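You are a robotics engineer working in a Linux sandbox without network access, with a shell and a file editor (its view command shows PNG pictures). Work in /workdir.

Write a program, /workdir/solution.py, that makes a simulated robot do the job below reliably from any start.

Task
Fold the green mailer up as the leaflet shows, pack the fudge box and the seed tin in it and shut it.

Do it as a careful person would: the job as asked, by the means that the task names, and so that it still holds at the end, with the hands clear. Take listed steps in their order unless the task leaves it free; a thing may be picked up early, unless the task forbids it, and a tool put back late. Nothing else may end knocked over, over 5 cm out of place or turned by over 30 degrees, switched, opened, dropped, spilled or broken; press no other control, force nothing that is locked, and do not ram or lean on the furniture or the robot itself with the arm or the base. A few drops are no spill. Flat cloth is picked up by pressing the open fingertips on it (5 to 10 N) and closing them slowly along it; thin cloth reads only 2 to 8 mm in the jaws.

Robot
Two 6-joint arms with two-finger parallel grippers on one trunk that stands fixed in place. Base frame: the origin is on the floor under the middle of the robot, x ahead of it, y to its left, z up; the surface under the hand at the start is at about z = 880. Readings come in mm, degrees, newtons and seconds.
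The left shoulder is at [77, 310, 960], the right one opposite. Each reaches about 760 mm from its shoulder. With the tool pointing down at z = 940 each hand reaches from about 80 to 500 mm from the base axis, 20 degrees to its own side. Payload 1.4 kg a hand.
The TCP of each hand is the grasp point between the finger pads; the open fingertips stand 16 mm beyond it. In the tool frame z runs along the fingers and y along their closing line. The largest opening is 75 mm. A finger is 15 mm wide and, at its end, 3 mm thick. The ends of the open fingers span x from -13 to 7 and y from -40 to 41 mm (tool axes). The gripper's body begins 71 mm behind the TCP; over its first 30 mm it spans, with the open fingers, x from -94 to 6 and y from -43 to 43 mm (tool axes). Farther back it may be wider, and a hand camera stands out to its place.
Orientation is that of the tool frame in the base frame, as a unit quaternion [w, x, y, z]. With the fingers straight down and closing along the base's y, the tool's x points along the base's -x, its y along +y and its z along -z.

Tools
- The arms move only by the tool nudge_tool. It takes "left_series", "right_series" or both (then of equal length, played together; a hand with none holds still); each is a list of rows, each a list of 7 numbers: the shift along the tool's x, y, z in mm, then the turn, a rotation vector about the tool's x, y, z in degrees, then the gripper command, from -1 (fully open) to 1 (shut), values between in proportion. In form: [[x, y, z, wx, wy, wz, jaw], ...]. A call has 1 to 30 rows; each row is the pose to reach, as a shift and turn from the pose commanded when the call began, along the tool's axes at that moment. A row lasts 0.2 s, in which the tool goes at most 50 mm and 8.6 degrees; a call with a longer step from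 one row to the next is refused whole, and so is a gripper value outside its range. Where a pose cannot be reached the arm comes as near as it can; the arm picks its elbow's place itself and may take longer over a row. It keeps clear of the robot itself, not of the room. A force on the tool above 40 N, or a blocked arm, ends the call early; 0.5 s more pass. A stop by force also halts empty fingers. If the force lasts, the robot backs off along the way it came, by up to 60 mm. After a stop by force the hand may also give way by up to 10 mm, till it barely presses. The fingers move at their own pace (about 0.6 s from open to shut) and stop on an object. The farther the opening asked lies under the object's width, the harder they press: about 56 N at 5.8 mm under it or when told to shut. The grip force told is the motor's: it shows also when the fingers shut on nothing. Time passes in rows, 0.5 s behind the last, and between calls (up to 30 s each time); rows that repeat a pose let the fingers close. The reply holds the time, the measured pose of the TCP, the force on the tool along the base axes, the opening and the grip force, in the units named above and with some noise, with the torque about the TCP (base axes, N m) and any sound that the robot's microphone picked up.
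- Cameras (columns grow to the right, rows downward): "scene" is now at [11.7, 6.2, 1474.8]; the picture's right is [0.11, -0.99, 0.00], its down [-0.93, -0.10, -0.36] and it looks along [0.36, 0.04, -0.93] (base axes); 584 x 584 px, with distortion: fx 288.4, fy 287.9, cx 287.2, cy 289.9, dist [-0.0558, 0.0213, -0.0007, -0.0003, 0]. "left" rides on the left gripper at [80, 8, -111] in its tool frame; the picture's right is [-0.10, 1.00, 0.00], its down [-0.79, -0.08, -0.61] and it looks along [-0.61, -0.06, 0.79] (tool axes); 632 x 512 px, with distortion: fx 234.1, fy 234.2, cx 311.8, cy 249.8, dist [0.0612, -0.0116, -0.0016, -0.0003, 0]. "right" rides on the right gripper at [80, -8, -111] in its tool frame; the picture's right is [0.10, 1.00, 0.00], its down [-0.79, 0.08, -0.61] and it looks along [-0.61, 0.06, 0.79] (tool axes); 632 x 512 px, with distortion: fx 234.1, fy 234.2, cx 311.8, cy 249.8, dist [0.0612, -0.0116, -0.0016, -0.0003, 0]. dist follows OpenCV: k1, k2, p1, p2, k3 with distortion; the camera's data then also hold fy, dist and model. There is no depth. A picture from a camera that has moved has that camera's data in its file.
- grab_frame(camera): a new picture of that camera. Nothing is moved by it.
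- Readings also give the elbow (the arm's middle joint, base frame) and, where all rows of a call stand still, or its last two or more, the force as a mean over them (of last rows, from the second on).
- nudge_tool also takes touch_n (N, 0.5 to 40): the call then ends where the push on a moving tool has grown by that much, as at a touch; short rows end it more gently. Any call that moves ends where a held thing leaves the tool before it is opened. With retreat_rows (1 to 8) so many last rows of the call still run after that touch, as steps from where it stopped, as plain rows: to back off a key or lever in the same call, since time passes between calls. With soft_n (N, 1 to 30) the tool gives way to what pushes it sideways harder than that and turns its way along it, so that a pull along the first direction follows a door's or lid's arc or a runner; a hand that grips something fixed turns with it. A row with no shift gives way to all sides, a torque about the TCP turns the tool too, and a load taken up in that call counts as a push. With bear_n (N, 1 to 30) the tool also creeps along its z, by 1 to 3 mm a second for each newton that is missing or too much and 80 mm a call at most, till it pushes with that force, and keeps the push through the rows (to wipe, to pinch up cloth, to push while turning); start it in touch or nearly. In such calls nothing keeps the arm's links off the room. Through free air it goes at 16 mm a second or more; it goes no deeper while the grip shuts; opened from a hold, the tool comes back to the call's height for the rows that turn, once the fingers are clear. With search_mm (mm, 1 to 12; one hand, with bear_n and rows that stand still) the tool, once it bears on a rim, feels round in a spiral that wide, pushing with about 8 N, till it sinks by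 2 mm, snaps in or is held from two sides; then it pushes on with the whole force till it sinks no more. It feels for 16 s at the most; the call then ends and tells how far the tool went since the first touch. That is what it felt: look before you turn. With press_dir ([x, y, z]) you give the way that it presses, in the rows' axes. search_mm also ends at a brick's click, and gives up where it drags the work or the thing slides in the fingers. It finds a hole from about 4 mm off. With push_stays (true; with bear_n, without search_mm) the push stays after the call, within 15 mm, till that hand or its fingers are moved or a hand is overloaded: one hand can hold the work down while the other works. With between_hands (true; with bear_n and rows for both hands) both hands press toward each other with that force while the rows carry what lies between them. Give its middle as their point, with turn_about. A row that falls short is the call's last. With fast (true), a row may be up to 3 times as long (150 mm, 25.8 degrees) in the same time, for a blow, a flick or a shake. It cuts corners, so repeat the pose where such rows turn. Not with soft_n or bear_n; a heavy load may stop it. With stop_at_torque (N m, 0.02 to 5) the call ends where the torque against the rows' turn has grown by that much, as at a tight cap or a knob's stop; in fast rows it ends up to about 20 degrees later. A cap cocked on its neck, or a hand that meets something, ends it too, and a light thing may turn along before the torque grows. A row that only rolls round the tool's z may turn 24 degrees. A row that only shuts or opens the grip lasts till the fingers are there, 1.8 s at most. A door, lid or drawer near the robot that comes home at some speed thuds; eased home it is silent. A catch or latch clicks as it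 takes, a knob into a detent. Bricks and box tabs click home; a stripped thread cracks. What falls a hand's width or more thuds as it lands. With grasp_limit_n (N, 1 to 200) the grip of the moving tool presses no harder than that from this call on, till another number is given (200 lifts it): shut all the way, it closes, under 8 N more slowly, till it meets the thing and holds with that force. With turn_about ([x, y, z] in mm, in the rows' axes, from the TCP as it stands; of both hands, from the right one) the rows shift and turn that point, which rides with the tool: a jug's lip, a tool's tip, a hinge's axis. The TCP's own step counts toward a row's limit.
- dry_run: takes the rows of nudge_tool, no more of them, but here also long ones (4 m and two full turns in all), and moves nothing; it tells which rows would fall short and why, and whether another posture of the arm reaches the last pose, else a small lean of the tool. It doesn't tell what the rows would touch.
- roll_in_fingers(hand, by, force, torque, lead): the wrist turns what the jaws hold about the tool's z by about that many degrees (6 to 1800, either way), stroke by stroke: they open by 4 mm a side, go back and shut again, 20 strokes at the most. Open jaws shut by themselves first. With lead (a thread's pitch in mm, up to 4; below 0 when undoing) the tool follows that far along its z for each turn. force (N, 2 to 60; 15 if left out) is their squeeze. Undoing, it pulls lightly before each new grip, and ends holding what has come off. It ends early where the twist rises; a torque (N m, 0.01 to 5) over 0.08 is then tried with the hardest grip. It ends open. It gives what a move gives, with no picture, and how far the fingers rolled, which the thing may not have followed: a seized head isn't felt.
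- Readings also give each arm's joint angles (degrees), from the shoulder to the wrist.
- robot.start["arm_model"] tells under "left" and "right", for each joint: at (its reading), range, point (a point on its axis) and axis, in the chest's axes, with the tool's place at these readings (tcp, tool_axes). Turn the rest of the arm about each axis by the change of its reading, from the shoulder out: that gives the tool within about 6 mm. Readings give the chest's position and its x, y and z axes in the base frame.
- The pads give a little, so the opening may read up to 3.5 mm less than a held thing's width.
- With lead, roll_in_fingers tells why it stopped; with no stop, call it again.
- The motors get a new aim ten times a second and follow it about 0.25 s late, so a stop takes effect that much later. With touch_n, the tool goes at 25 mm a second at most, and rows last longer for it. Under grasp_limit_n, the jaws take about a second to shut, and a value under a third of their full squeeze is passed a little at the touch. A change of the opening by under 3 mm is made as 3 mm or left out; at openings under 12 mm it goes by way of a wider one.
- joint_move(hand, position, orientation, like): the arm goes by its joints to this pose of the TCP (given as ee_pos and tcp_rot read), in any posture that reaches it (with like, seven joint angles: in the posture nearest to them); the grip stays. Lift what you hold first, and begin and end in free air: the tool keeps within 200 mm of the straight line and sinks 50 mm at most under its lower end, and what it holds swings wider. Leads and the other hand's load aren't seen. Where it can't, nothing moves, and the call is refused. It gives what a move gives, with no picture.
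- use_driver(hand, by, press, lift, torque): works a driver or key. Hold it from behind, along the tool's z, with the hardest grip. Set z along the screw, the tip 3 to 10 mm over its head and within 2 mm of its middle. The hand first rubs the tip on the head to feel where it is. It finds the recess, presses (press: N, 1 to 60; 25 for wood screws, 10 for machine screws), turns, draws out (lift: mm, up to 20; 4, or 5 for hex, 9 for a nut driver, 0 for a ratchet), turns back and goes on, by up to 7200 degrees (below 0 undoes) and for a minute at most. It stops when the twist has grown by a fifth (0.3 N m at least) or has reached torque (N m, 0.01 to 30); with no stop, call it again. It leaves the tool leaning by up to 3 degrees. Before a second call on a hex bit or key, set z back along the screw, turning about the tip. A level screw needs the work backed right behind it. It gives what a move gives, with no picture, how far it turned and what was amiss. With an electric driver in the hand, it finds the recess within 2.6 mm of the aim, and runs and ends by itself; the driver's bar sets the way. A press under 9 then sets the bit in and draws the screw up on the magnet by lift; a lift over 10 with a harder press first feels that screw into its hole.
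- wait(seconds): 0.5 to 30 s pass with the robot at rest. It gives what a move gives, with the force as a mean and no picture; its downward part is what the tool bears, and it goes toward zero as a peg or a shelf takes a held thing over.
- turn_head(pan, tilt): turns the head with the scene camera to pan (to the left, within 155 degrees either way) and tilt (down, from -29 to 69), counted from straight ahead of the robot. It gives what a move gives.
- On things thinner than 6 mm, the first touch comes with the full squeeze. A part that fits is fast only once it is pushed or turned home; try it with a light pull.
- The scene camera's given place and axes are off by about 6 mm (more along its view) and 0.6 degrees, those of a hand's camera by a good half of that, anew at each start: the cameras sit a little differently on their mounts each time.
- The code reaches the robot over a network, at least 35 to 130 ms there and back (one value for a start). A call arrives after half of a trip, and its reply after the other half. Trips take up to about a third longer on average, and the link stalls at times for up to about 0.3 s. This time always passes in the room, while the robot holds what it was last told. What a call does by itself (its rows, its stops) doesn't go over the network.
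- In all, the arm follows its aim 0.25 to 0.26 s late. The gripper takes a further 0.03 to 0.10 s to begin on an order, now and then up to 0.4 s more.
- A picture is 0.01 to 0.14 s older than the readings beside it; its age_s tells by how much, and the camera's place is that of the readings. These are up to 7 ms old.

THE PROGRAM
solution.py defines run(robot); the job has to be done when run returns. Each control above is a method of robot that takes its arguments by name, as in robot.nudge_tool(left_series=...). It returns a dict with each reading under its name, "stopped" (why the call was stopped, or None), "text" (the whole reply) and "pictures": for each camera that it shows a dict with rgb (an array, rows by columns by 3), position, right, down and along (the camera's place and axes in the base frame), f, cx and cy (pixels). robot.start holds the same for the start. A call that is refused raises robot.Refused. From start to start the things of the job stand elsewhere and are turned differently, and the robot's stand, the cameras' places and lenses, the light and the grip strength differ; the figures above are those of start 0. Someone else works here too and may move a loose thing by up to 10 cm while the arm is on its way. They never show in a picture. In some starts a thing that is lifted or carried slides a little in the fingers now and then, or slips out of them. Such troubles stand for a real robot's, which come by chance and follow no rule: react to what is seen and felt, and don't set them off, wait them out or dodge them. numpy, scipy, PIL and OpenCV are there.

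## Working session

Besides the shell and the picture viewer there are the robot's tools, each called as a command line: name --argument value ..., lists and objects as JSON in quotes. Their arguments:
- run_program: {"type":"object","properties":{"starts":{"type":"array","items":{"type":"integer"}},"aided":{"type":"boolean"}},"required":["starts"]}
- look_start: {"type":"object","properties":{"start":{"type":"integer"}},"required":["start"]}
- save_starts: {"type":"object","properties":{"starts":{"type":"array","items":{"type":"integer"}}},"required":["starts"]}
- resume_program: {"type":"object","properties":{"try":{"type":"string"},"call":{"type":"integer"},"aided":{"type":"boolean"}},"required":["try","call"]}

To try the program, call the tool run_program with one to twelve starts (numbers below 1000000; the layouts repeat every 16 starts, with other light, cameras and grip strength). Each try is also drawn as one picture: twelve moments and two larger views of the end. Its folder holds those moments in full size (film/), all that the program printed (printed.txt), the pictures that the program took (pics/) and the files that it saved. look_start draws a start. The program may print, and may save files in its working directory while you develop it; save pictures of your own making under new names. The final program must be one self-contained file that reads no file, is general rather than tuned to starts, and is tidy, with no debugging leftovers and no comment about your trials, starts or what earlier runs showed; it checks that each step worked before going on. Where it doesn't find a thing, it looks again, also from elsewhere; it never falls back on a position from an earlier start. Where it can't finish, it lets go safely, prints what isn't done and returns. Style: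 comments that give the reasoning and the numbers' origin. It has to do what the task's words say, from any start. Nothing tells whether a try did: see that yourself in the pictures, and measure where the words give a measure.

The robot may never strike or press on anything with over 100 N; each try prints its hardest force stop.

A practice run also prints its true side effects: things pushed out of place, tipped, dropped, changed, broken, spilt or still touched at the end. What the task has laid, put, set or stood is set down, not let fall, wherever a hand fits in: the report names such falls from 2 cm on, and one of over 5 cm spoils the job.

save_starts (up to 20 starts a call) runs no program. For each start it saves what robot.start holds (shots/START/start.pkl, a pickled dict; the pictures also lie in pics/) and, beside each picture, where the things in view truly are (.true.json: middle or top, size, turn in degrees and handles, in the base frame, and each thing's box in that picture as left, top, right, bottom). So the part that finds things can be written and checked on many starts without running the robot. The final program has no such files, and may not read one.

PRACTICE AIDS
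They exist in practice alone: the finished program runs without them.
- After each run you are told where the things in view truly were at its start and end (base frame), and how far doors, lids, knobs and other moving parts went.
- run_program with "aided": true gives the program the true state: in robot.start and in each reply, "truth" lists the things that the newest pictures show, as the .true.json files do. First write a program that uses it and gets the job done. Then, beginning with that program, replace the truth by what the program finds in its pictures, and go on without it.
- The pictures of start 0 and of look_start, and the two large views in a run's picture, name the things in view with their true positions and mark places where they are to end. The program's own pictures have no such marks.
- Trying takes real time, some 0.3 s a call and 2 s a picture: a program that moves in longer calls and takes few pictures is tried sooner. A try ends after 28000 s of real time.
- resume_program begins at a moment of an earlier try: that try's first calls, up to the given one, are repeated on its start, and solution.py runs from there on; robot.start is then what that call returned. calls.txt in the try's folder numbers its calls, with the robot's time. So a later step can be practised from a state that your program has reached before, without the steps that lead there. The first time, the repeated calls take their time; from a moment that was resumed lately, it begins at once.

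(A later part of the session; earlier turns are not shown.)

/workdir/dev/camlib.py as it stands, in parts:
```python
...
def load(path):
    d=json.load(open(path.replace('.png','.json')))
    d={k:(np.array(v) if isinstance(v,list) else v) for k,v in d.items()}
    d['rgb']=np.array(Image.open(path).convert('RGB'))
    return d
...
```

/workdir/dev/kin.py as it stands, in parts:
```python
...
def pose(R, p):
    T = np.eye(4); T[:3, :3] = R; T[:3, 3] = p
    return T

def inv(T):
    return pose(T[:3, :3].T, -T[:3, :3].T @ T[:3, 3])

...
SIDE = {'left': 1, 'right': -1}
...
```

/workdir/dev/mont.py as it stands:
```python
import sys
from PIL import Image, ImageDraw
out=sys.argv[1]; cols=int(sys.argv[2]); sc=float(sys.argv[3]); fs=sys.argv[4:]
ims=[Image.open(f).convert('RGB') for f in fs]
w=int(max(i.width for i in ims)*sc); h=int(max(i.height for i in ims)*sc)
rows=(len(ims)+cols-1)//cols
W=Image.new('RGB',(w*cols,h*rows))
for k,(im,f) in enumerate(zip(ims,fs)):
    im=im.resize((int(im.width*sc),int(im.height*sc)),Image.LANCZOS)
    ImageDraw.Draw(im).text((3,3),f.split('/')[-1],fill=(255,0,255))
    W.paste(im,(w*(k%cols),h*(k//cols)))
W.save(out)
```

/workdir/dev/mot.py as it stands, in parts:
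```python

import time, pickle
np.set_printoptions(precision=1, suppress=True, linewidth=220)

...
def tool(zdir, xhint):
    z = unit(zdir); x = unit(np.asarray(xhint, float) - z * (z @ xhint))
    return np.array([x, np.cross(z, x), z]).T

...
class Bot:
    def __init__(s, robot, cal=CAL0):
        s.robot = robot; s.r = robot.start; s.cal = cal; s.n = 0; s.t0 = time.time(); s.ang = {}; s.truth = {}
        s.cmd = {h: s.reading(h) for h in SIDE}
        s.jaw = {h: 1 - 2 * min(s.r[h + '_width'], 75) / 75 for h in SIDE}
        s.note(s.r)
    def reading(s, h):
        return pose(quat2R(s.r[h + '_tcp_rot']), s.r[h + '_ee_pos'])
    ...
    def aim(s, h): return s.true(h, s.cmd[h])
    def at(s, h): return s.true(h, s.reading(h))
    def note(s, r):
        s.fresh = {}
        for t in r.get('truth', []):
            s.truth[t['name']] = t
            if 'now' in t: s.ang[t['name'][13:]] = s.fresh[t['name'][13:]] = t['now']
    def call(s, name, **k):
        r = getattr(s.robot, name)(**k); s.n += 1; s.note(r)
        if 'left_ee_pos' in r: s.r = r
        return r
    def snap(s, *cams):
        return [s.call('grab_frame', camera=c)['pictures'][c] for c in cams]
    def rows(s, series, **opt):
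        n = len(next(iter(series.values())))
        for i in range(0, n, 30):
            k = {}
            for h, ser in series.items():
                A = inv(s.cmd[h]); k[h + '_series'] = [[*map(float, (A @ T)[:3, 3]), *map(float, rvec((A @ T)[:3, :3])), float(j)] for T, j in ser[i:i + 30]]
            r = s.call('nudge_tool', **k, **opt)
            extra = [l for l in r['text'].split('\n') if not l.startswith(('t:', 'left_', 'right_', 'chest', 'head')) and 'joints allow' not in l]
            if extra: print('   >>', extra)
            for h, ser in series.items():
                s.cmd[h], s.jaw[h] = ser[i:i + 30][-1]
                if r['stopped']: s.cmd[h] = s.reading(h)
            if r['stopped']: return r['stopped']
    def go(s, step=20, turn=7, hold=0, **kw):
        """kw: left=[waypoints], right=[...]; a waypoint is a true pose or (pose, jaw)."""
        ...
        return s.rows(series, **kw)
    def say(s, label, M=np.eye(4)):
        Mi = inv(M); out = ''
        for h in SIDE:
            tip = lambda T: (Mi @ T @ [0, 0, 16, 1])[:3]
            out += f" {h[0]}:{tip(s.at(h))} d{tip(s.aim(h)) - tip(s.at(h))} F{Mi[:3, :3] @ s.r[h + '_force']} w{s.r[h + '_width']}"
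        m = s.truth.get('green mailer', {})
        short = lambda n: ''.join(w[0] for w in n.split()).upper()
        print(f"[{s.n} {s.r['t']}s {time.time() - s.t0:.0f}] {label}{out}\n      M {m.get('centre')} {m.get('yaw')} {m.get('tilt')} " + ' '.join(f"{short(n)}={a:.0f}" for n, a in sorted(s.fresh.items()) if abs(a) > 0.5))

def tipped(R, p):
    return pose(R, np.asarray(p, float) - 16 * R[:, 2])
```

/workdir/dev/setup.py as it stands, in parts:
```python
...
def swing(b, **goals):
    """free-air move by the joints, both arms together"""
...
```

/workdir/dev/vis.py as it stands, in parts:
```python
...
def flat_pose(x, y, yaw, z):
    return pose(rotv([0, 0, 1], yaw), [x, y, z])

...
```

View /workdir/runs/006_start0/film.png

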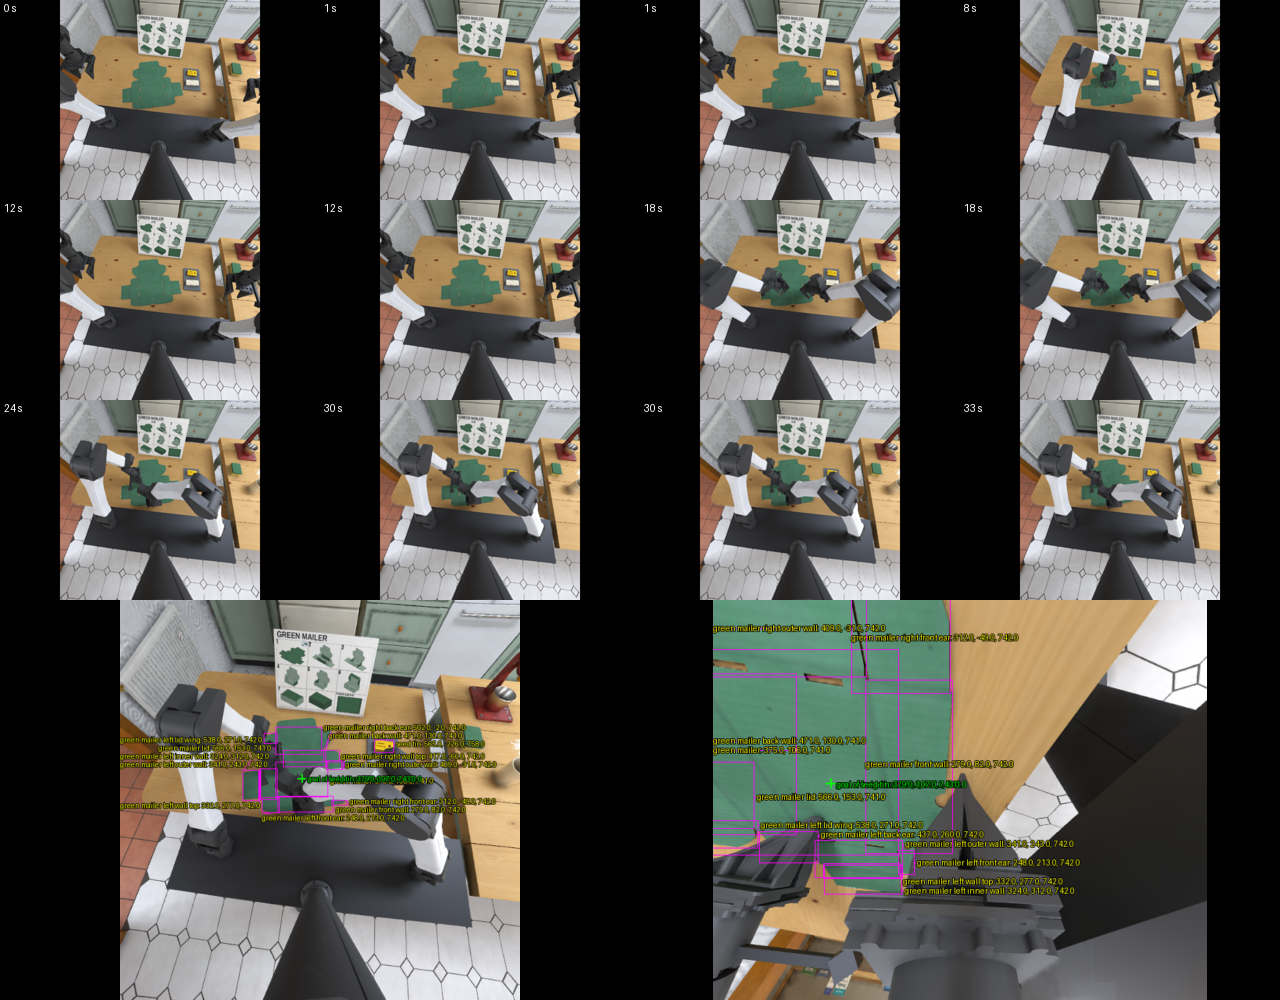

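View /workdir/runs/006_start0/pics/030_right.png

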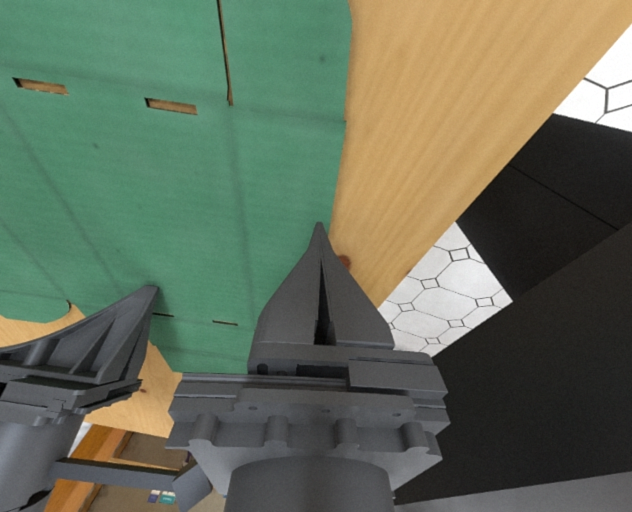

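```bash
cd /workdir/dev; python3 - <<'E'
s=open('mot.py').read()
s=s.replace("""        s.note(s.r)
    def reading""","""        s.note(s.r); s.mem = {}; s.states = {}
        if STATE:
            s.n = STATE['n']
            if 'cmd' in STATE: s.cmd = {h: np.array(T) for h, T in STATE['cmd'].items()}; s.jaw = dict(STATE['jaw']); s.mem = STATE['mem']
    def keep(s):
        s.states[s.n] = dict(n=s.n, cmd={h: T.tolist() for h, T in s.cmd.items()}, jaw={h: float(j) for h, j in s.jaw.items()}, mem=eval(repr(s.mem)))
        pickle.dump(s.states, open('state.pkl', 'wb'))
    def reading""")
s=s.replace("""        if 'left_ee_pos' in r: s.r = r
""","""        if 'left_ee_pos' in r: s.r = r
        s.keep()
""")
s=s.replace("""            if r['stopped']: return r['stopped']
""","""                elif h + ' hand out of reach' in r['text']: s.cmd[h] = s.reading(h)
            s.keep()
            if r['stopped']: return r['stopped']
""")
s=s.replace("import time, pickle\n","""import time, pickle, builtins
def print(*a):
    with open('log.txt', 'a') as f: builtins.print(*a, file=f)
""")
open('mot.py','w').write(s)
E
cat > mk.py <<'E'
import sys, pickle, os
script = sys.argv[1]; st = None
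if len(sys.argv) > 2:
    f = f'/workdir/runs/{sys.argv[2]}/state.pkl'; n = int(sys.argv[3])
    st = pickle.load(open(f, 'rb')).get(n) if os.path.exists(f) else None
    if st is None: print('no saved state'); st = dict(n=n)
src = f'STATE = {st!r}\n' + ''.join(open(f).read() for f in ['kin.py', 'mot.py', 'vis.py', 'setup.py', 'lab.py', script])
open('../solution.py', 'w').write(src); compile(src, 's', 'exec')
E
cat > lab.py <<'E'

def mailer(b):
    m = b.truth['green mailer']
    return flat_pose(m['centre'][0], m['centre'][1], m['yaw'], 740.)
def sind(a): return np.sin(np.radians(a))
def cosd(a): return np.cos(np.radians(a))
E
cat > e3.py <<'E'

def run(robot):
    b = Bot(robot); b.snap('scene'); M = mailer(b)
    def P(z, x, p): return M @ tipped(tool(z, x), p)
    zl, xl = [0.6, 0, -1], [0, -1., 0]
    zr, xr = [0, 0.08, -1], [1., 0, 0]
    swing(b, left=(P(zl, xl, [-50, 30, 40]), 1), right=(P(zr, xr, [50, -143, 40]), 1))
    b.go(left=[P(zl, xl, [-50, 30, 10]), P(zl, xl, [-50, 30, 3]), P(zl, xl, [-50, 30, -7])], right=[P(zr, xr, [50, -143, 8]), P(zr, xr, [50, -143, 3]), P(zr, xr, [50, -143, -7])], step=15); b.say('down', M)
    z0 = (inv(M) @ b.at('right') @ [0, 0, 16, 1])[2]
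    b.snap('right')
    b.go(right=[P(zr, xr, [50, -143, z0 - 1]), P(zr, xr, [50, -132, z0 - 1])], step=4); b.say('edge', M)
    b.go(right=[P(zr, xr, [50, -126, z0 - 1])], step=4); b.say('edge', M)
    b.snap('right')
    b.go(right=[P(zr, xr, [50, -122, z0 - 1])], step=4); b.say('edge', M)
    b.go(right=[P(zr, xr, [50, -122, z0 + 5])], step=3); b.say('up', M)
    b.snap('right')
    b.go(right=[P(zr, xr, [50, -121, z0 + 12])], step=3); b.say('up', M)
    b.snap('right')
    b.go(right=[P(zr, xr, [50, -117, z0 + 24])], step=4); b.say('up', M)
    b.snap('right')
E
python3 mk.py e3.py 006_start0 20
```

```text
no saved state
```

resume_program --try "006_start0" --call 20 --aided true

```text
start 0: the program ran to its end; ended at 32 s after 14 calls; force stops 0; side effects: gift box is still touched; picture: runs/007_start0/film.png
truly, at the start (base frame, mm): green mailer middle [352.0, 92.0, 741.0], turned -76.0 degrees; fudge box middle [465.0, -228.0, 759.0], turned 94.0 degrees; green mailer inside top [356.0, 93.0, 743.0], turned -76.0 degrees; seed tin middle [565.0, -226.0, 758.0], turned 87.0 degrees; coffee bean beaker middle [390.0, -600.0, 920.0], turned 90.0 degrees; sponge middle [535.0, -505.0, 896.0]; green mailer left inner wall middle [299.0, 298.0, 741.0], turned to 0.0 degrees (shut 90.0, open 0.0); green mailer left wall top middle [308.0, 263.0, 741.0], turned to 0.0 degrees (shut 90.0, open 0.0); green mailer left outer wall middle [317.0, 229.0, 741.0], turned to 0.0 degrees (shut 90.0, open 0.0); green mailer left back ear middle [413.0, 247.0, 741.0], turned to 0.0 degrees (shut 90.0, open 0.0); green mailer left front ear middle [224.0, 198.0, 741.0], turned to -0.0 degrees (shut 90.0, open 0.0); green mailer left lid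 wing middle [513.0, 259.0, 741.0], turned to 0.0 degrees (shut 90.0, open 0.0); gift board middle [515.0, -227.0, 744.0], turned 91.0 degrees
truly, at the end (base frame, mm): green mailer middle [375.0, 103.0, 741.0], turned -76.0 degrees; fudge box middle [465.0, -228.0, 759.0], turned 94.0 degrees; green mailer inside top [379.0, 104.0, 743.0], turned -76.0 degrees; seed tin middle [565.0, -226.0, 758.0], turned 87.0 degrees; green mailer front wall middle [279.0, 79.0, 742.0], turned to 0.8 degrees (shut 90.0, open 0.0); green mailer left outer wall middle [342.0, 240.0, 742.0], turned to 0.0 degrees (shut 90.0, open 0.0); green mailer back wall middle [471.0, 126.0, 742.0], turned to 0.0 degrees (shut 90.0, open 0.0); green mailer right front ear middle [312.0, -51.0, 742.0], turned to 0.0 degrees (shut 90.0, open 0.0); green mailer left back ear middle [438.0, 257.0, 742.0], turned to 0.0 degrees (shut 90.0, open 0.0); green mailer left wall top middle [333.0, 275.0, 742.0], turned to 0.0 degrees (shut 90.0, open 0.0); green mailer left front ear middle [248.0, 211.0, 742.0], turned to 0.0 degrees (shut 90.0, open 0.0); green mailer left inner wall middle [325.0, 309.0, 742.0], turned to 0.0 degrees (shut 90.0, open 0.0); green mailer right outer wall middle [409.0, -34.0, 742.0], turned to 0.0 degrees (shut 90.0, open 0.0); green mailer lid middle [566.0, 150.0, 742.0], turned to -0.0 degrees (shut 90.0, open 0.0); green mailer left lid wing middle [538.0, 268.0, 742.0], turned to 0.0 degrees (shut 90.0, open 0.0); green mailer right wall top middle [417.0, -69.0, 742.0], turned to 0.0 degrees (shut 90.0, open 0.0)
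truly, parts that move: green mailer left inner wall turns from 90 (shut) to 0 (open) degrees: 0 at the start, 0 to 0 on the way, 0 at the end; green mailer left wall top turns from 90 (shut) to 0 (open) degrees: 0 at the start, 0 to 0 on the way, 0 at the end; green mailer left outer wall turns from 90 (shut) to 0 (open) degrees: 0 at the start, 0 to 0 on the way, 0 at the end; green mailer left back ear turns from 90 (shut) to 0 (open) degrees: 0 at the start, 0 to 0 on the way, 0 at the end; green mailer left front ear turns from 90 (shut) to 0 (open) degrees: -0 at the start, -0 to -0 on the way, 0 at the end; green mailer left lid wing turns from 90 (shut) to 0 (open) degrees: 0 at the start, 0 to 0 on the way, 0 at the end; green mailer right inner wall turns from 90 (shut) to 0 (open) degrees: 0 at the start, 0 to 0 on the way, -0 at the end; green mailer right front ear turns from 90 (shut) to 0 (open) degrees: -0 at the start, -0 to -0 on the way, 0 at the end
```

```bash
cd /workdir/runs/007_start0; cat log.txt; ls pics; tail -3 calls.txt; python3 ../../dev/mont.py /workdir/v/a.png 3 0.8 $(ls pics/*right.png | tail -5)
```

```text
   >> ["right hand out of reach, approached as far as the arm can: row 8 (row 8: the arm would meet the robot's body; short by 5.0 mm and 1.0 degrees)"]
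[23 24.2s 16] down l:[-45.8  28.    0.4] d[-4.2  2.  -7.4] F[-4.9 -2.2 13.6] w0.0 r:[  49.6 -142.2   -3.6] d[ 0.4 -0.8 -3.4] F[ 1.  -1.   6.5] w0.0
      M [373.0, 104.0, 741.0] -77.0 0 
[25 25.8s 25] edge l:[-45.6  27.9   0.5] d[-4.4  2.1 -7.5] F[-6.  -1.2 13.4] w0.0 r:[  48.4 -132.6   -2.8] d[ 1.6  0.6 -1.8] F[ 3.1 -3.5  1.3] w0.0
      M [373.0, 104.0, 741.0] -77.0 0 
[26 26.8s 32] edge l:[-45.5  28.    0.5] d[-4.5  2.  -7.5] F[-5.6 -1.2 12.2] w0.0 r:[  49.8 -130.7   -2.9] d[ 0.2  4.7 -1.7] F[ 2.  -4.9  3.6] w0.0
      M [373.0, 104.0, 741.0] -77.0 0 
[28 27.6s 40] edge l:[-44.6  28.8   0.6] d[-5.4  1.2 -7.6] F[-3.8 -1.3 11.1] w0.0 r:[  51.8 -129.3   -2.7] d[-1.8  7.3 -1.9] F[ 3.8 -5.6  4.7] w0.0
      M [375.0, 103.0, 741.0] -76.0 0 
[29 28.6s 47] up l:[-44.5  28.9   0.6] d[-5.5  1.1 -7.6] F[-3.8  0.5 11.8] w0.0 r:[  51.7 -128.5   -0.1] d[-1.7  6.5  1.4] F[-0.2 -1.5 -2.6] w0.0
      M [375.0, 103.0, 741.0] -76.0 0 FW=1
[31 29.9s 56] up l:[-44.5  28.9   0.6] d[-5.5  1.1 -7.6] F[-4.1 -1.  11.8] w0.0 r:[  49.8 -122.2    6.8] d[0.2 1.2 1.5] F[-1.5 -0.5 -2.2] w0.0
      M [375.0, 103.0, 741.0] -76.0 0 FW=1
[33 31.4s 65] up l:[-44.4  28.8   0.6] d[-5.6  1.2 -7.6] F[-4.4  0.3 12. ] w0.0 r:[  50.1 -118.1   18.8] d[-0.1  1.1  1.6] F[-0.7 -0.  -3.8] w0.0
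      M [375.0, 103.0, 741.0] -76.0 0 FW=1
024_right.json
024_right.png
025_scene.json
025_scene.png
028_right.json
028_right.png
032_right.json
032_right.png
035_right.json
035_right.png
037_right.json
037_right.png
040_right.json
040_right.png
32 30.0 s grab_frame
33 31.4 s nudge_tool
34 31.5 s grab_frame
```

View /workdir/v/a.png

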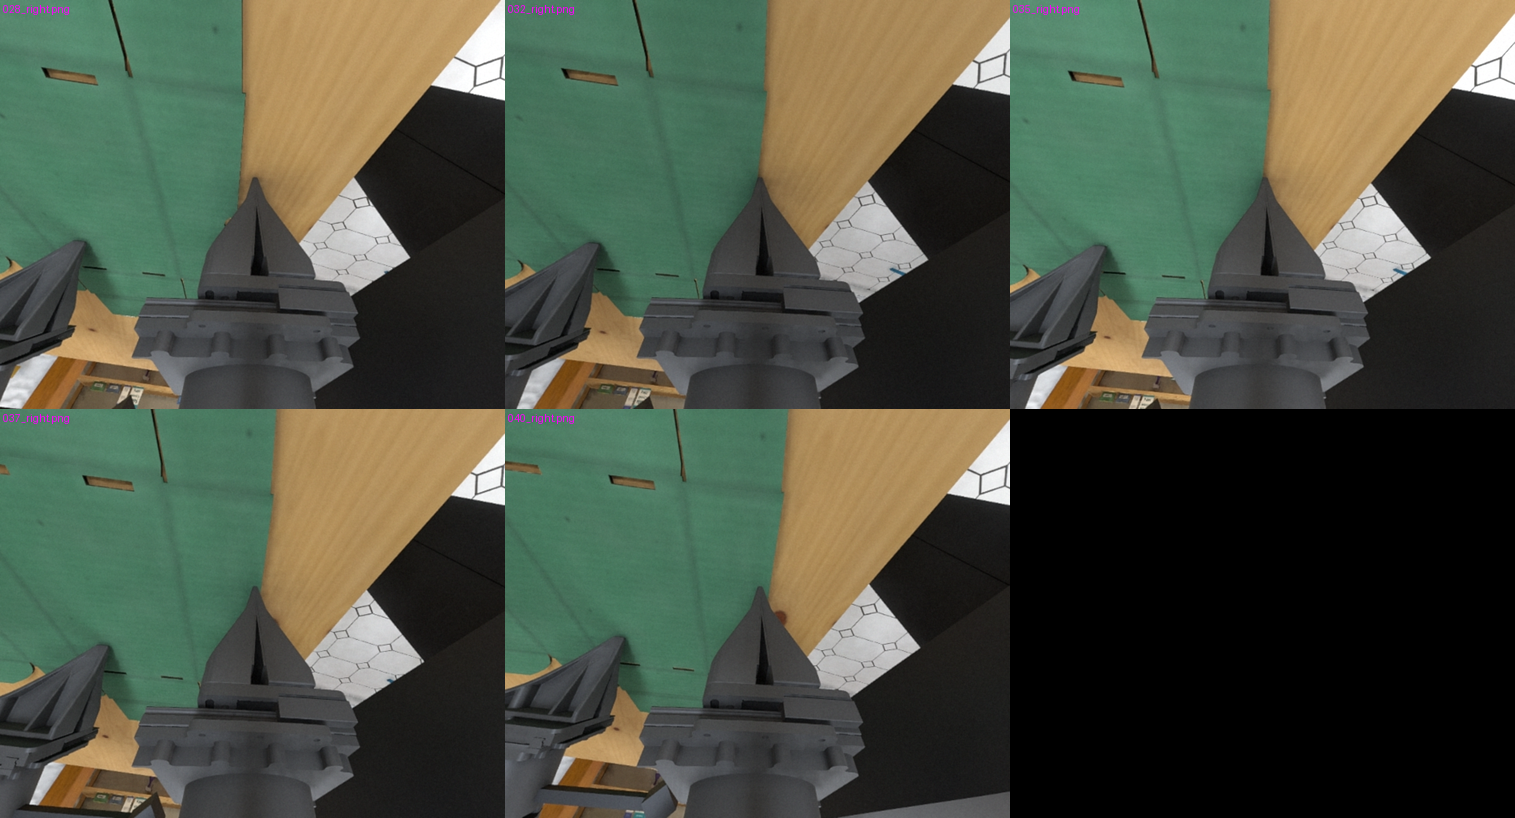

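```bash
cd /workdir/dev; cat >> lab.py <<'E'
def ftip(R, p, y=0., x=0.):
    """tool pose that puts the point (x, y, 16) of the tool at p"""
    return pose(R, np.asarray(p, float) - R @ [x, y, 16])
def where(b, h, M, y=0., x=0.):
    return (inv(M) @ b.at(h) @ [x, y, 16, 1])[:3]
E
cat > e4.py <<'E'

def run(robot):
    b = Bot(robot); M = mailer(b) if 'green mailer' in b.truth else None
    def P(z, x, p, y=0): return M @ ftip(tool(z, x), p, y)
    zl, xl = [0.6, 0, -1], [0, -1., 0]
    # drag forward with both hands pressing
    b.go(left=[P(zl, xl, [-45, 30, 20])], right=[P([0, 0, -1], [1., 0, 0], [50, -110, 20])])
    zr, xr = [-0.6, 0, -1], [0, -1., 0]
    b.go(left=[P(zl, xl, [-80, -30, 20])], right=[P(zr, xr, [80, -30, 30])])
    b.go(left=[P(zl, xl, [-80, -30, -4]), P(zl, xl, [-80, 45, -4]), P(zl, xl, [-80, 45, 20])], right=[P(zr, xr, [80, -30, -4]), P(zr, xr, [80, 45, -4]), P(zr, xr, [80, 45, 20])], step=10); b.say('dragged', M)
    M = mailer(b)
    zl, xl = [0.7, -0.3, -1], [0, 1., 0]
    b.go(left=[P(zl, [-1., 0, 0], [30, 20, 20])], right=[(P([0, 0.2, -1], [1., 0, 0], [50, -143, 40], 37.5), -1)], step=30)
    b.go(left=[P(zl, [-1., 0, 0], [30, 20, -10])]); b.say('hold', M)
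    for lean in (10, 25, 40):
        zr, xr = [0, sind(lean), -cosd(lean)], [1., 0, 0]
        Q = lambda v, z: P(zr, xr, [40, v, z], 37.5)
        b.go(right=[Q(-140, 15), Q(-140, 0), Q(-140, -7)], step=15); b.say(f'down {lean}', M)
        z0 = where(b, 'right', M, 37.5)[2]; print(where(b, 'right', M, 37.5))
        b.go(right=[Q(-140, z0), Q(-124, z0 - 1)], step=4); b.say('edge', M); print(where(b, 'right', M, 37.5))
        b.snap('right')
        b.go(right=[Q(-124, z0 + 8)], step=3); b.say('up', M); print(where(b, 'right', M, 37.5))
        b.go(right=[Q(-122, z0 + 18)], step=3); b.say('up', M); print(where(b, 'right', M, 37.5))
        b.snap('right')
        if b.ang.get('front wall', 0) > 8: break
        b.go(right=[Q(-140, 20)])
E
python3 mk.py e4.py 007_start0 34
```

```text
(no output)
```

resume_program --try "007_start0" --call 34 --aided true

```text
start 0: the program ran to its end; ended at 66 s after 26 calls; force stops 0; side effects: gift box is still touched; picture: runs/008_start0/film.png
truly, at the start (base frame, mm): green mailer middle [352.0, 92.0, 741.0], turned -76.0 degrees; fudge box middle [465.0, -228.0, 759.0], turned 94.0 degrees; green mailer inside top [356.0, 93.0, 743.0], turned -76.0 degrees; seed tin middle [565.0, -226.0, 758.0], turned 87.0 degrees; coffee bean beaker middle [390.0, -600.0, 920.0], turned 90.0 degrees; sponge middle [535.0, -505.0, 896.0]; green mailer left inner wall middle [299.0, 298.0, 741.0], turned to 0.0 degrees (shut 90.0, open 0.0); green mailer left wall top middle [308.0, 263.0, 741.0], turned to 0.0 degrees (shut 90.0, open 0.0); green mailer left outer wall middle [317.0, 229.0, 741.0], turned to 0.0 degrees (shut 90.0, open 0.0); green mailer left back ear middle [413.0, 247.0,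 741.0], turned to 0.0 degrees (shut 90.0, open 0.0); green mailer left front ear middle [224.0, 198.0, 741.0], turned to -0.0 degrees (shut 90.0, open 0.0); green mailer left lid wing middle [513.0, 259.0, 741.0], turned to 0.0 degrees (shut 90.0, open 0.0); gift board middle [515.0, -227.0, 744.0], turned 91.0 degrees
truly, at the end (base frame, mm): green mailer middle [414.0, 105.0, 741.0], turned -79.0 degrees; fudge box middle [465.0, -228.0, 759.0], turned 94.0 degrees; green mailer inside top [418.0, 106.0, 743.0], turned -79.0 degrees; seed tin middle [565.0, -226.0, 758.0], turned 87.0 degrees; green mailer front wall middle [317.0, 86.0, 741.0], turned to 0.0 degrees (shut 90.0, open 0.0); green mailer back wall middle [512.0, 124.0, 741.0], turned to 0.0 degrees (shut 90.0, open 0.0); green mailer right front ear middle [344.0, -46.0, 742.0], turned to 0.0 degrees (shut 90.0, open 0.0); green mailer right outer wall middle [441.0, -33.0, 741.0], turned to 0.0 degrees (shut 90.0, open 0.0); green mailer right back ear middle [536.0, -9.0, 742.0], turned to 0.0 degrees (shut 90.0, open 0.0); green mailer right wall top middle [448.0, -69.0, 742.0], turned to 0.0 degrees (shut 90.0, open 0.0); green mailer left outer wall middle [388.0, 244.0, 741.0], turned to 0.0 degrees (shut 90.0, open 0.0); green mailer left back ear middle [485.0, 256.0, 742.0], turned to 0.0 degrees (shut 90.0, open 0.0); green mailer lid middle [607.0, 142.0, 741.0], turned to -0.0 degrees (shut 90.0, open 0.0); green mailer left front ear middle [293.0, 219.0, 742.0], turned to 0.0 degrees (shut 90.0, open 0.0); green mailer right inner wall middle [454.0, -103.0, 742.0], turned to -0.0 degrees (shut 90.0, open 0.0); green mailer left wall top middle [381.0, 279.0, 741.0], turned to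 0.0 degrees (shut 90.0, open 0.0)
truly, parts that move: green mailer left inner wall turns from 90 (shut) to 0 (open) degrees: 0 at the start, 0 to 0 on the way, 0 at the end; green mailer left wall top turns from 90 (shut) to 0 (open) degrees: 0 at the start, 0 to 0 on the way, 0 at the end; green mailer left outer wall turns from 90 (shut) to 0 (open) degrees: 0 at the start, 0 to 0 on the way, 0 at the end; green mailer left back ear turns from 90 (shut) to 0 (open) degrees: 0 at the start, 0 to 0 on the way, 0 at the end; green mailer left front ear turns from 90 (shut) to 0 (open) degrees: -0 at the start, -0 to -0 on the way, 0 at the end; green mailer left lid wing turns from 90 (shut) to 0 (open) degrees: 0 at the start, 0 to 0 on the way, 0 at the end; green mailer right wall top turns from 90 (shut) to 0 (open) degrees: 0 at the start, 0 to 0 on the way, 0 at the end; green mailer right outer wall turns from 90 (shut) to 0 (open) degrees: 0 at the start, 0 to 0 on the way, 0 at the end
```

```bash
cd /workdir/runs/008_start0; cat log.txt; python3 ../../dev/mont.py /workdir/v/a.png 3 0.8 $(ls pics/*right.png | tail -6)
```

```text
[37 39.5s 37] dragged l:[-77.8  43.2  18.3] d[-2.2  1.8  1.7] F[ 0.5  1.  -2.3] w0.0 r:[79.8 43.7 20.6] d[ 0.2  1.3 -0.6] F[-0.2 -1.2 -1.9] w0.0
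      M [414.0, 105.0, 742.0] -79.0 0 FW=1
[39 43.9s 50] hold l:[31.1 18.5  2.4] d[ -1.1   1.5 -12.4] F[-9.1 -1.2 20.1] w0.0 r:[  51.7 -107.4   47.7] d[-1.7  1.2 -0.3] F[-4.8  3.3 -0.6] w74.5
      M [414.0, 105.0, 741.0] -79.0 0 FW=1
[40 45.3s 57] down 10 l:[31.1 18.4  2.2] d[ -1.1   1.6 -12.2] F[-6.7  0.7 20.3] w0.0 r:[  41.2 -101.8    3.6] d[-1.2 -1.2 -4.1] F[-0.6  0.6  5.2] w74.5
      M [414.0, 105.0, 741.0] -79.0 0 FW=1
[  41.1 -138.7   -3.4]
[41 47.1s 67] edge l:[31.2 18.3  2.2] d[ -1.2   1.7 -12.2] F[-7.4  0.2 19.8] w0.0 r:[ 40.8 -90.9   3.7] d[-0.8  3.8 -1.5] F[ 4.  -4.2  1.2] w74.6
      M [414.0, 105.0, 741.0] -79.0 0 
[  40.3 -127.8   -2.8]
[43 48.4s 75] up l:[31.2 18.3  2.2] d[ -1.2   1.7 -12.2] F[-7.2  1.3 20.5] w0.0 r:[ 40.6 -88.4  10.8] d[-0.6  1.3  0.3] F[-1.9  1.9 -2.3] w74.5
      M [414.0, 105.0, 741.0] -79.0 0 FW=1
[  40.1 -125.3    4.3]
[44 49.8s 80] up l:[31.2 18.3  2.3] d[ -1.2   1.7 -12.3] F[-7.1  1.7 19.6] w0.0 r:[ 40.1 -85.6  19.7] d[-0.1  0.5  1.4] F[ 0.4 -0.3 -1.5] w74.5
      M [414.0, 105.0, 741.0] -79.0 0 FW=1
[  39.6 -122.5   13.2]
[47 52.3s 94] down 25 l:[31.3 18.4  2.2] d[ -1.3   1.6 -12.2] F[-6.6  1.5 19.3] w0.0 r:[  40.6 -105.1   13.4] d[-0.6 -0.9 -4.5] F[ 2.8 -3.   7.3] w74.5
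      M [414.0, 105.0, 741.0] -79.0 0 FW=1
[  40.6 -139.    -2.7]
[48 54.3s 103] edge l:[31.4 18.4  2.2] d[ -1.4   1.6 -12.2] F[-6.8  1.4 19.6] w0.0 r:[ 40.3 -93.7  13.5] d[-0.3  3.7 -1.3] F[ 3.5 -5.8  3. ] w74.6
      M [414.0, 105.0, 741.0] -79.0 0 
[  39.8 -127.9   -2. ]
[50 55.8s 111] up l:[31.4 18.3  2.3] d[ -1.4   1.7 -12.3] F[-7.3  2.  20.5] w0.0 r:[ 39.9 -91.   20.4] d[0.1 1.  0.8] F[-0.8 -0.8 -2.2] w74.5
      M [414.0, 105.0, 741.0] -79.0 0 
[  39.4 -125.1    4.7]
[51 57.2s 117] up l:[31.4 18.3  2.3] d[ -1.4   1.7 -12.3] F[-7.7  1.8 20.7] w0.0 r:[ 39.7 -89.5  30.3] d[0.3 1.5 0.9] F[-0.6  0.6 -2.8] w74.5
      M [414.0, 105.0, 741.0] -79.0 0 
[  39.3 -123.5   14.4]
[54 59.7s 130] down 40 l:[31.4 18.4  2.2] d[ -1.4   1.6 -12.2] F[-6.6  1.6 19.4] w0.0 r:[  41.4 -110.5   22.8] d[-1.4 -0.8 -5.7] F[ 1.4 -2.8  8.5] w74.3
      M [414.0, 105.0, 741.0] -79.0 0 
[  41.3 -139.    -1.6]
[55 61.7s 141] edge l:[31.5 18.3  2.2] d[ -1.5   1.7 -12.2] F[-7.1  2.  19.1] w0.0 r:[ 42.  -98.6  24. ] d[-2.   3.3 -2.4] F[ 3.8 -6.8  6.3] w74.6
      M [414.0, 105.0, 741.0] -79.0 0 
[  41.9 -127.4   -0. ]
[57 63.2s 152] up l:[31.5 18.2  2.3] d[ -1.5   1.8 -12.3] F[-7.6  1.5 20.5] w0.0 r:[ 41.  -96.1  29.5] d[-1.   0.8  1. ] F[ 2.1 -1.  -1.3] w74.5
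      M [414.0, 105.0, 741.0] -79.0 0 
[  40.6 -124.8    5.4]
[58 64.6s 160] up l:[31.5 18.2  2.3] d[ -1.5   1.8 -12.3] F[-6.9  1.6 21. ] w0.0 r:[ 39.8 -93.3  40.2] d[0.2 0.1 0.4] F[-1.  -0.4 -1.9] w74.5
      M [414.0, 105.0, 741.0] -79.0 0 
[  39.3 -122.    16. ]
```

View /workdir/v/a.png

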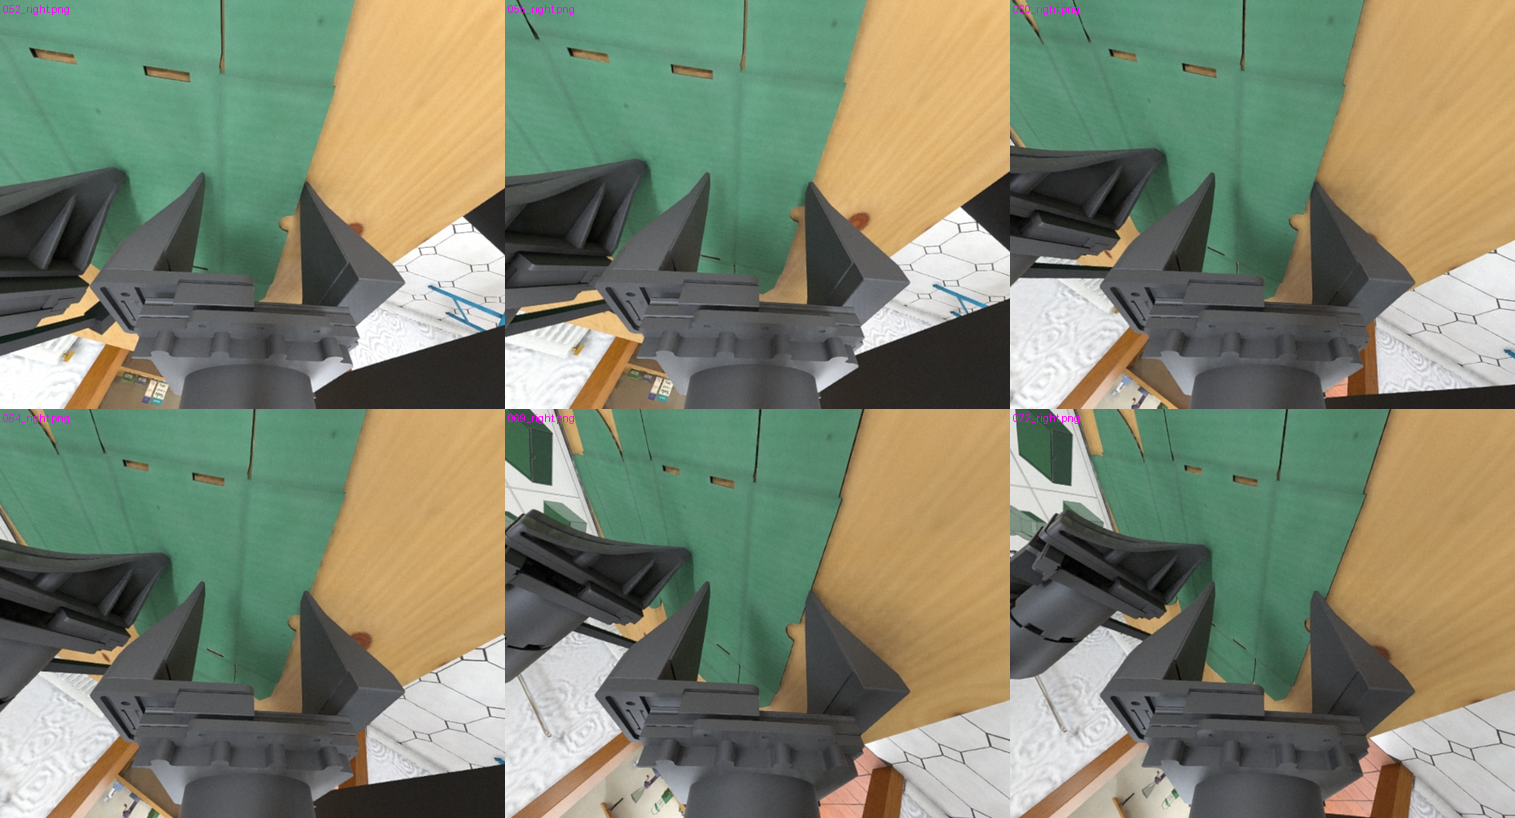

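```bash
cd /workdir/runs/008_start0; python3 -c "
from PIL import Image
import glob
fs=sorted(glob.glob('pics/*right.png'))[-6:]
W=Image.new('RGB',(1500,1000))
for i,f in enumerate(fs):
    W.paste(Image.open(f).crop((350,195,420,265)).resize((500,500),Image.BICUBIC),((i//2)*500,(i%2)*500))
W.save('/workdir/v/a.png')"
```

```text
(no output)
```

View /workdir/v/a.png

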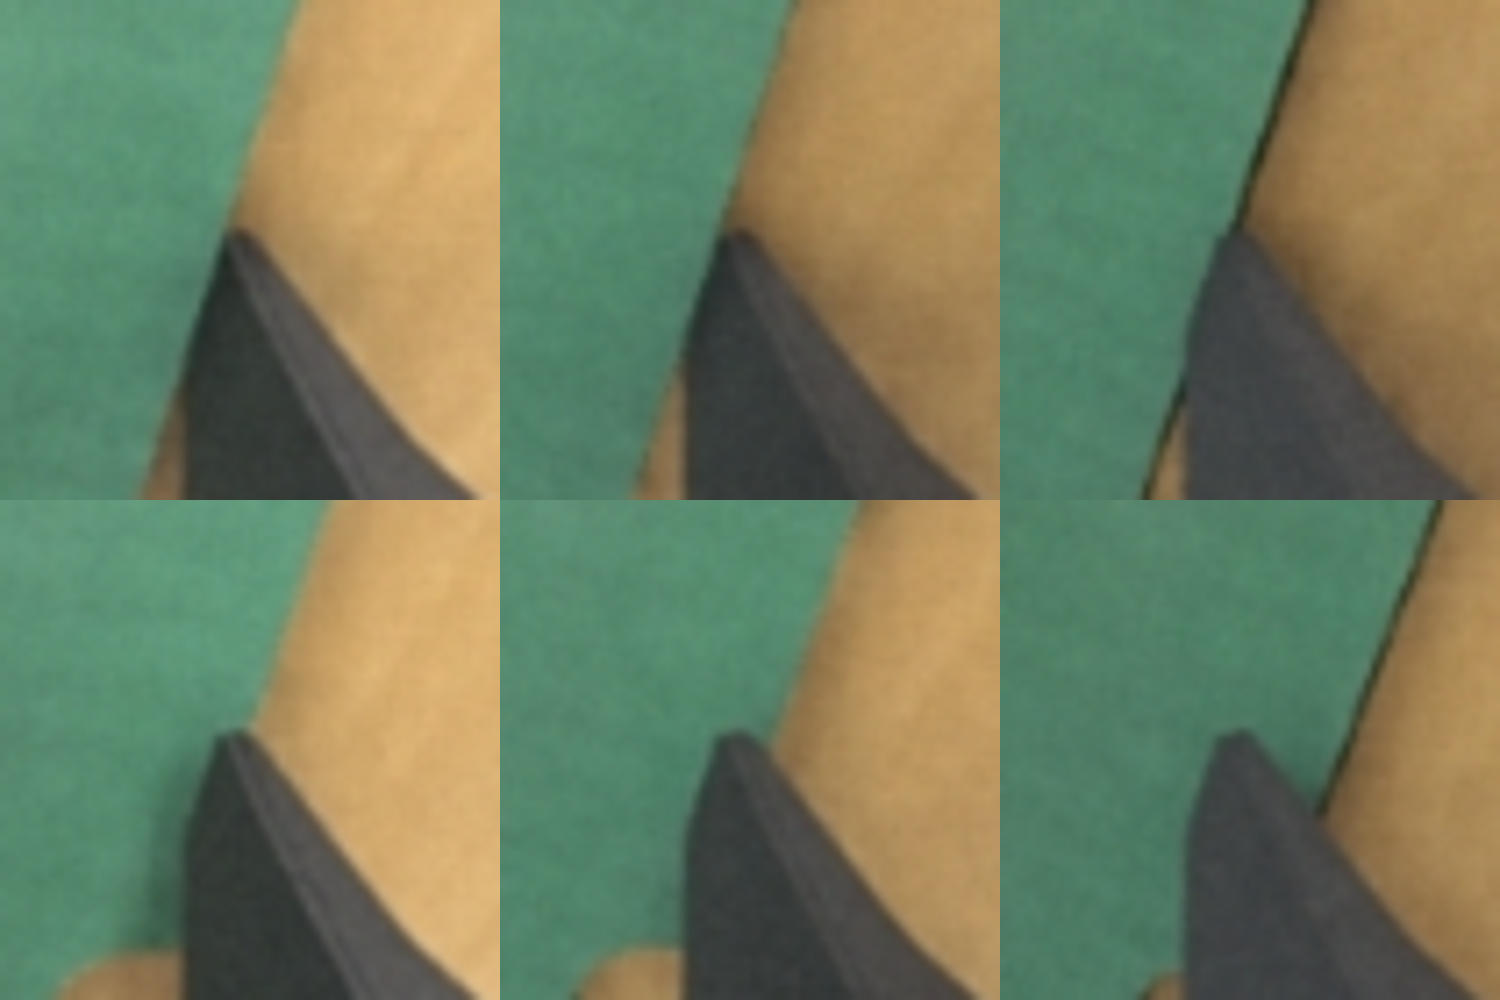

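```bash
cd /workdir/dev; python3 - <<'E'
s=open('mot.py').read()
a=s.index("    def say(s"); c=s.index("def tipped")
s=s[:a]+'''    def say(s, label, M=np.eye(4), hands=SIDE, y=0.):
        Mi = inv(M); out = ''
        for h in hands:
            tip = lambda T: (Mi @ T @ [0, y, 16, 1])[:3]
            out += f" {h[0]}:{tip(s.at(h))} d{tip(s.aim(h)) - tip(s.at(h))} F{(Mi[:3, :3] @ s.r[h + '_force']).round().astype(int)} w{s.r[h + '_width']}"
        m = s.truth.get('green mailer', {})
        short = lambda n: ''.join(w[0] for w in n.split()).upper()
        print(f"[{s.n} {s.r['t']}] {label}{out} M{[int(x) for x in m.get('centre', [])]} {m.get('yaw')} {m.get('tilt')} " + ' '.join(f"{short(n)}={a:.1f}" for n, a in sorted(s.fresh.items()) if abs(a) > 0.25))

'''+s[c:]
open('mot.py','w').write(s)
E
cat > e5.py <<'E'

def run(robot):
    b = Bot(robot); M = mailer(b)
    def P(z, x, p, y=0): return M @ ftip(tool(z, x), p, y)
    zl, xl = [0.7, -0.3, -1], [0, 1., 0]
    b.go(left=[P(zl, [-1., 0, 0], [30, 20, -14])]); b.say('hold', M)
    for lean, pre in ((15, 8), (15, 14), (3, 12)):
        zr, xr = [0, sind(lean), -cosd(lean)], [1., 0, 0]
        Q = lambda v, z: P(zr, xr, [40, v, z], 37.5)
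        say = lambda l: b.say(l, M, ['right'], 37.5)
        b.go(right=[Q(-135, 15), Q(-135, 0), Q(-135, -6)], step=15); say(f'down {lean}')
        z0 = where(b, 'right', M, 37.5)[2]
        b.go(right=[Q(-128, z0 - 1), Q(-128 + pre, z0 - 2)], step=4); say('edge')
        for dz in (2, 4, 6, 9, 14):
            b.go(right=[Q(-128 + pre, z0 + dz)], step=3); say('up')
            if where(b, 'right', M, 37.5)[1] > -124: break
        b.snap('right')
        if b.ang.get('front wall', 0) > 5: break
        b.go(right=[Q(-135, 20)])
E
python3 mk.py e5.py 008_start0 60
```

```text
(no output)
```

resume_program --try "008_start0" --call 60 --aided true

```text
start 0: the program ran to its end; ended at 89 s after 24 calls; force stops 0; side effects: gift box is still touched; picture: runs/009_start0/film.png
truly, at the start (base frame, mm): green mailer middle [352.0, 92.0, 741.0], turned -76.0 degrees; fudge box middle [465.0, -228.0, 759.0], turned 94.0 degrees; green mailer inside top [356.0, 93.0, 743.0], turned -76.0 degrees; seed tin middle [565.0, -226.0, 758.0], turned 87.0 degrees; coffee bean beaker middle [390.0, -600.0, 920.0], turned 90.0 degrees; sponge middle [535.0, -505.0, 896.0]; green mailer left inner wall middle [299.0, 298.0, 741.0], turned to 0.0 degrees (shut 90.0, open 0.0); green mailer left wall top middle [308.0, 263.0, 741.0], turned to 0.0 degrees (shut 90.0, open 0.0); green mailer left outer wall middle [317.0, 229.0, 741.0], turned to 0.0 degrees (shut 90.0, open 0.0); green mailer left back ear middle [413.0, 247.0, 741.0], turned to 0.0 degrees (shut 90.0, open 0.0); green mailer left front ear middle [224.0, 198.0, 741.0], turned to -0.0 degrees (shut 90.0, open 0.0); green mailer left lid wing middle [513.0, 259.0, 741.0],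 turned to 0.0 degrees (shut 90.0, open 0.0); gift board middle [515.0, -227.0, 744.0], turned 91.0 degrees
truly, at the end (base frame, mm): green mailer middle [414.0, 105.0, 741.0], turned -79.0 degrees; fudge box middle [465.0, -228.0, 759.0], turned 94.0 degrees; green mailer inside top [418.0, 105.0, 743.0], turned -79.0 degrees; seed tin middle [565.0, -226.0, 758.0], turned 87.0 degrees; green mailer front wall middle [317.0, 86.0, 742.0], turned to 1.0 degrees (shut 90.0, open 0.0); green mailer back wall middle [512.0, 123.0, 741.0], turned to 0.0 degrees (shut 90.0, open 0.0); green mailer right front ear middle [344.0, -46.0, 742.0], turned to 0.0 degrees (shut 90.0, open 0.0); green mailer right outer wall middle [441.0, -34.0, 741.0], turned to 0.0 degrees (shut 90.0, open 0.0); green mailer right back ear middle [536.0, -9.0, 742.0], turned to 0.0 degrees (shut 90.0, open 0.0); green mailer right wall top middle [448.0, -69.0, 742.0], turned to 0.0 degrees (shut 90.0, open 0.0); green mailer left outer wall middle [388.0, 243.0, 741.0], turned to 0.0 degrees (shut 90.0, open 0.0); green mailer left back ear middle [485.0, 256.0, 742.0], turned to 0.0 degrees (shut 90.0, open 0.0); green mailer lid middle [607.0, 142.0, 741.0], turned to -0.0 degrees (shut 90.0, open 0.0); green mailer left front ear middle [293.0, 219.0, 742.0], turned to 0.0 degrees (shut 90.0, open 0.0); green mailer right inner wall middle [454.0, -104.0, 742.0], turned to -0.0 degrees (shut 90.0, open 0.0); green mailer left wall top middle [381.0, 278.0, 742.0], turned to -0.0 degrees (shut 90.0, open 0.0)
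truly, parts that move: green mailer left inner wall turns from 90 (shut) to 0 (open) degrees: 0 at the start, 0 to 0 on the way, 0 at the end; green mailer left wall top turns from 90 (shut) to 0 (open) degrees: 0 at the start, 0 to 0 on the way, -0 at the end; green mailer left outer wall turns from 90 (shut) to 0 (open) degrees: 0 at the start, 0 to 0 on the way, 0 at the end; green mailer left back ear turns from 90 (shut) to 0 (open) degrees: 0 at the start, 0 to 0 on the way, 0 at the end; green mailer left front ear turns from 90 (shut) to 0 (open) degrees: -0 at the start, -0 to -0 on the way, 0 at the end; green mailer left lid wing turns from 90 (shut) to 0 (open) degrees: 0 at the start, 0 to 0 on the way, 0 at the end; green mailer front wall turns from 90 (shut) to 0 (open) degrees: 0.8 at the start, -0 to 2.9 on the way, 1 at the end; green mailer back wall turns from 90 (shut) to 0 (open) degrees: 0 at the start, 0 to 0 on the way, 0 at the end
```

```bash
cd /workdir/runs/009_start0; cat log.txt
```

```text
[61 66.3] hold l:[31.7 17.8  1.5] d[ -1.7   2.2 -15.5] F[-11   1  26] w0.0 r:[  39.5 -110.9   44.1] d[ 0.5 -0.3 -0. ] F[-2  1 -2] w74.5 M[414, 105, 741] -79.0 0 
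[62 68.2] down 15 r:[  40.4 -134.3   -2.9] d[-0.4 -0.7 -3.1] F[ 3 -3  3] w74.5 M[414, 105, 741] -79.0 0 
[63 69.8] edge r:[  40.8 -127.4   -2.5] d[-0.8  7.4 -2.4] F[ 2 -6  2] w74.6 M[414, 105, 741] -79.0 0 
[64 70.8] up r:[  40.8 -127.2   -1.2] d[-0.8  7.2  0.3] F[-2  0  0] w74.6 M[414, 105, 741] -79.0 0 FW=0.7
[65 71.6] up r:[  40.3 -127.5   -0.3] d[-0.3  7.5  1.4] F[ 2 -2 -3] w74.6 M[414, 105, 741] -79.0 0 FW=1.4
[66 72.4] up r:[  40.7 -127.2    1.5] d[-0.7  7.2  1.6] F[-3  0 -3] w74.6 M[414, 105, 741] -79.0 0 FW=2.3
[67 73.4] up r:[  41.3 -123.2    5.3] d[-1.3  3.2  0.8] F[ 0  1 -2] w74.5 M[414, 105, 741] -79.0 0 FW=1.2
[70 75.6] down 15 r:[  40.3 -134.6   -2.5] d[-0.3 -0.4 -3.5] F[ 0 -1  2] w74.5 M[414, 105, 741] -79.0 0 FW=1.2
[71 77.4] edge r:[  39.5 -126.9   -2.8] d[ 0.5 12.9 -1.7] F[ 3 -8  4] w74.8 M[414, 105, 741] -79.0 0 
[72 78.4] up r:[  39.2 -126.6   -1.5] d[ 0.8 12.6  1.1] F[ 1 -6 -1] w74.8 M[414, 105, 741] -79.0 0 FW=0.4
[73 79.2] up r:[  39.2 -126.5   -0.7] d[ 0.8 12.5  2.2] F[-4  0 -1] w75.0 M[414, 105, 741] -79.0 0 FW=0.9
[74 80.0] up r:[  39.2 -126.3    1.5] d[ 0.8 12.3  2. ] F[-6 -1 -3] w75.0 M[414, 105, 741] -79.0 0 FW=2.9
[75 81.0] up r:[  40.9 -118.5    5.8] d[-0.9  4.5  0.7] F[ 0  0 -1] w74.5 M[414, 105, 741] -79.0 0 FW=1.0
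[78 83.5] down 3 r:[  40.4 -134.1   -2.9] d[-0.4 -0.9 -3.1] F[ 2 -2  2] w74.5 M[414, 105, 741] -79.0 0 FW=1.0
[79 85.3] edge r:[  40.6 -127.3   -1.8] d[-0.6 11.3 -3.1] F[ 4 -9  2] w74.8 M[414, 105, 741] -79.0 0 FW=1.5
[80 86.3] up r:[  40.3 -127.     0.3] d[-0.3 11.  -1.2] F[ 1 -6 -2] w74.8 M[414, 105, 741] -79.0 0 FW=2.6
[81 87.1] up r:[  40.6 -127.1    1. ] d[-0.6 11.1  0.1] F[-4 -1 -2] w74.8 M[414, 105, 741] -79.0 0 FW=2.9
[82 87.9] up r:[  41.9 -121.7    3.1] d[-1.9  5.7  0. ] F[ 0  1 -3] w74.5 M[414, 105, 741] -79.0 0 FW=1.0
```

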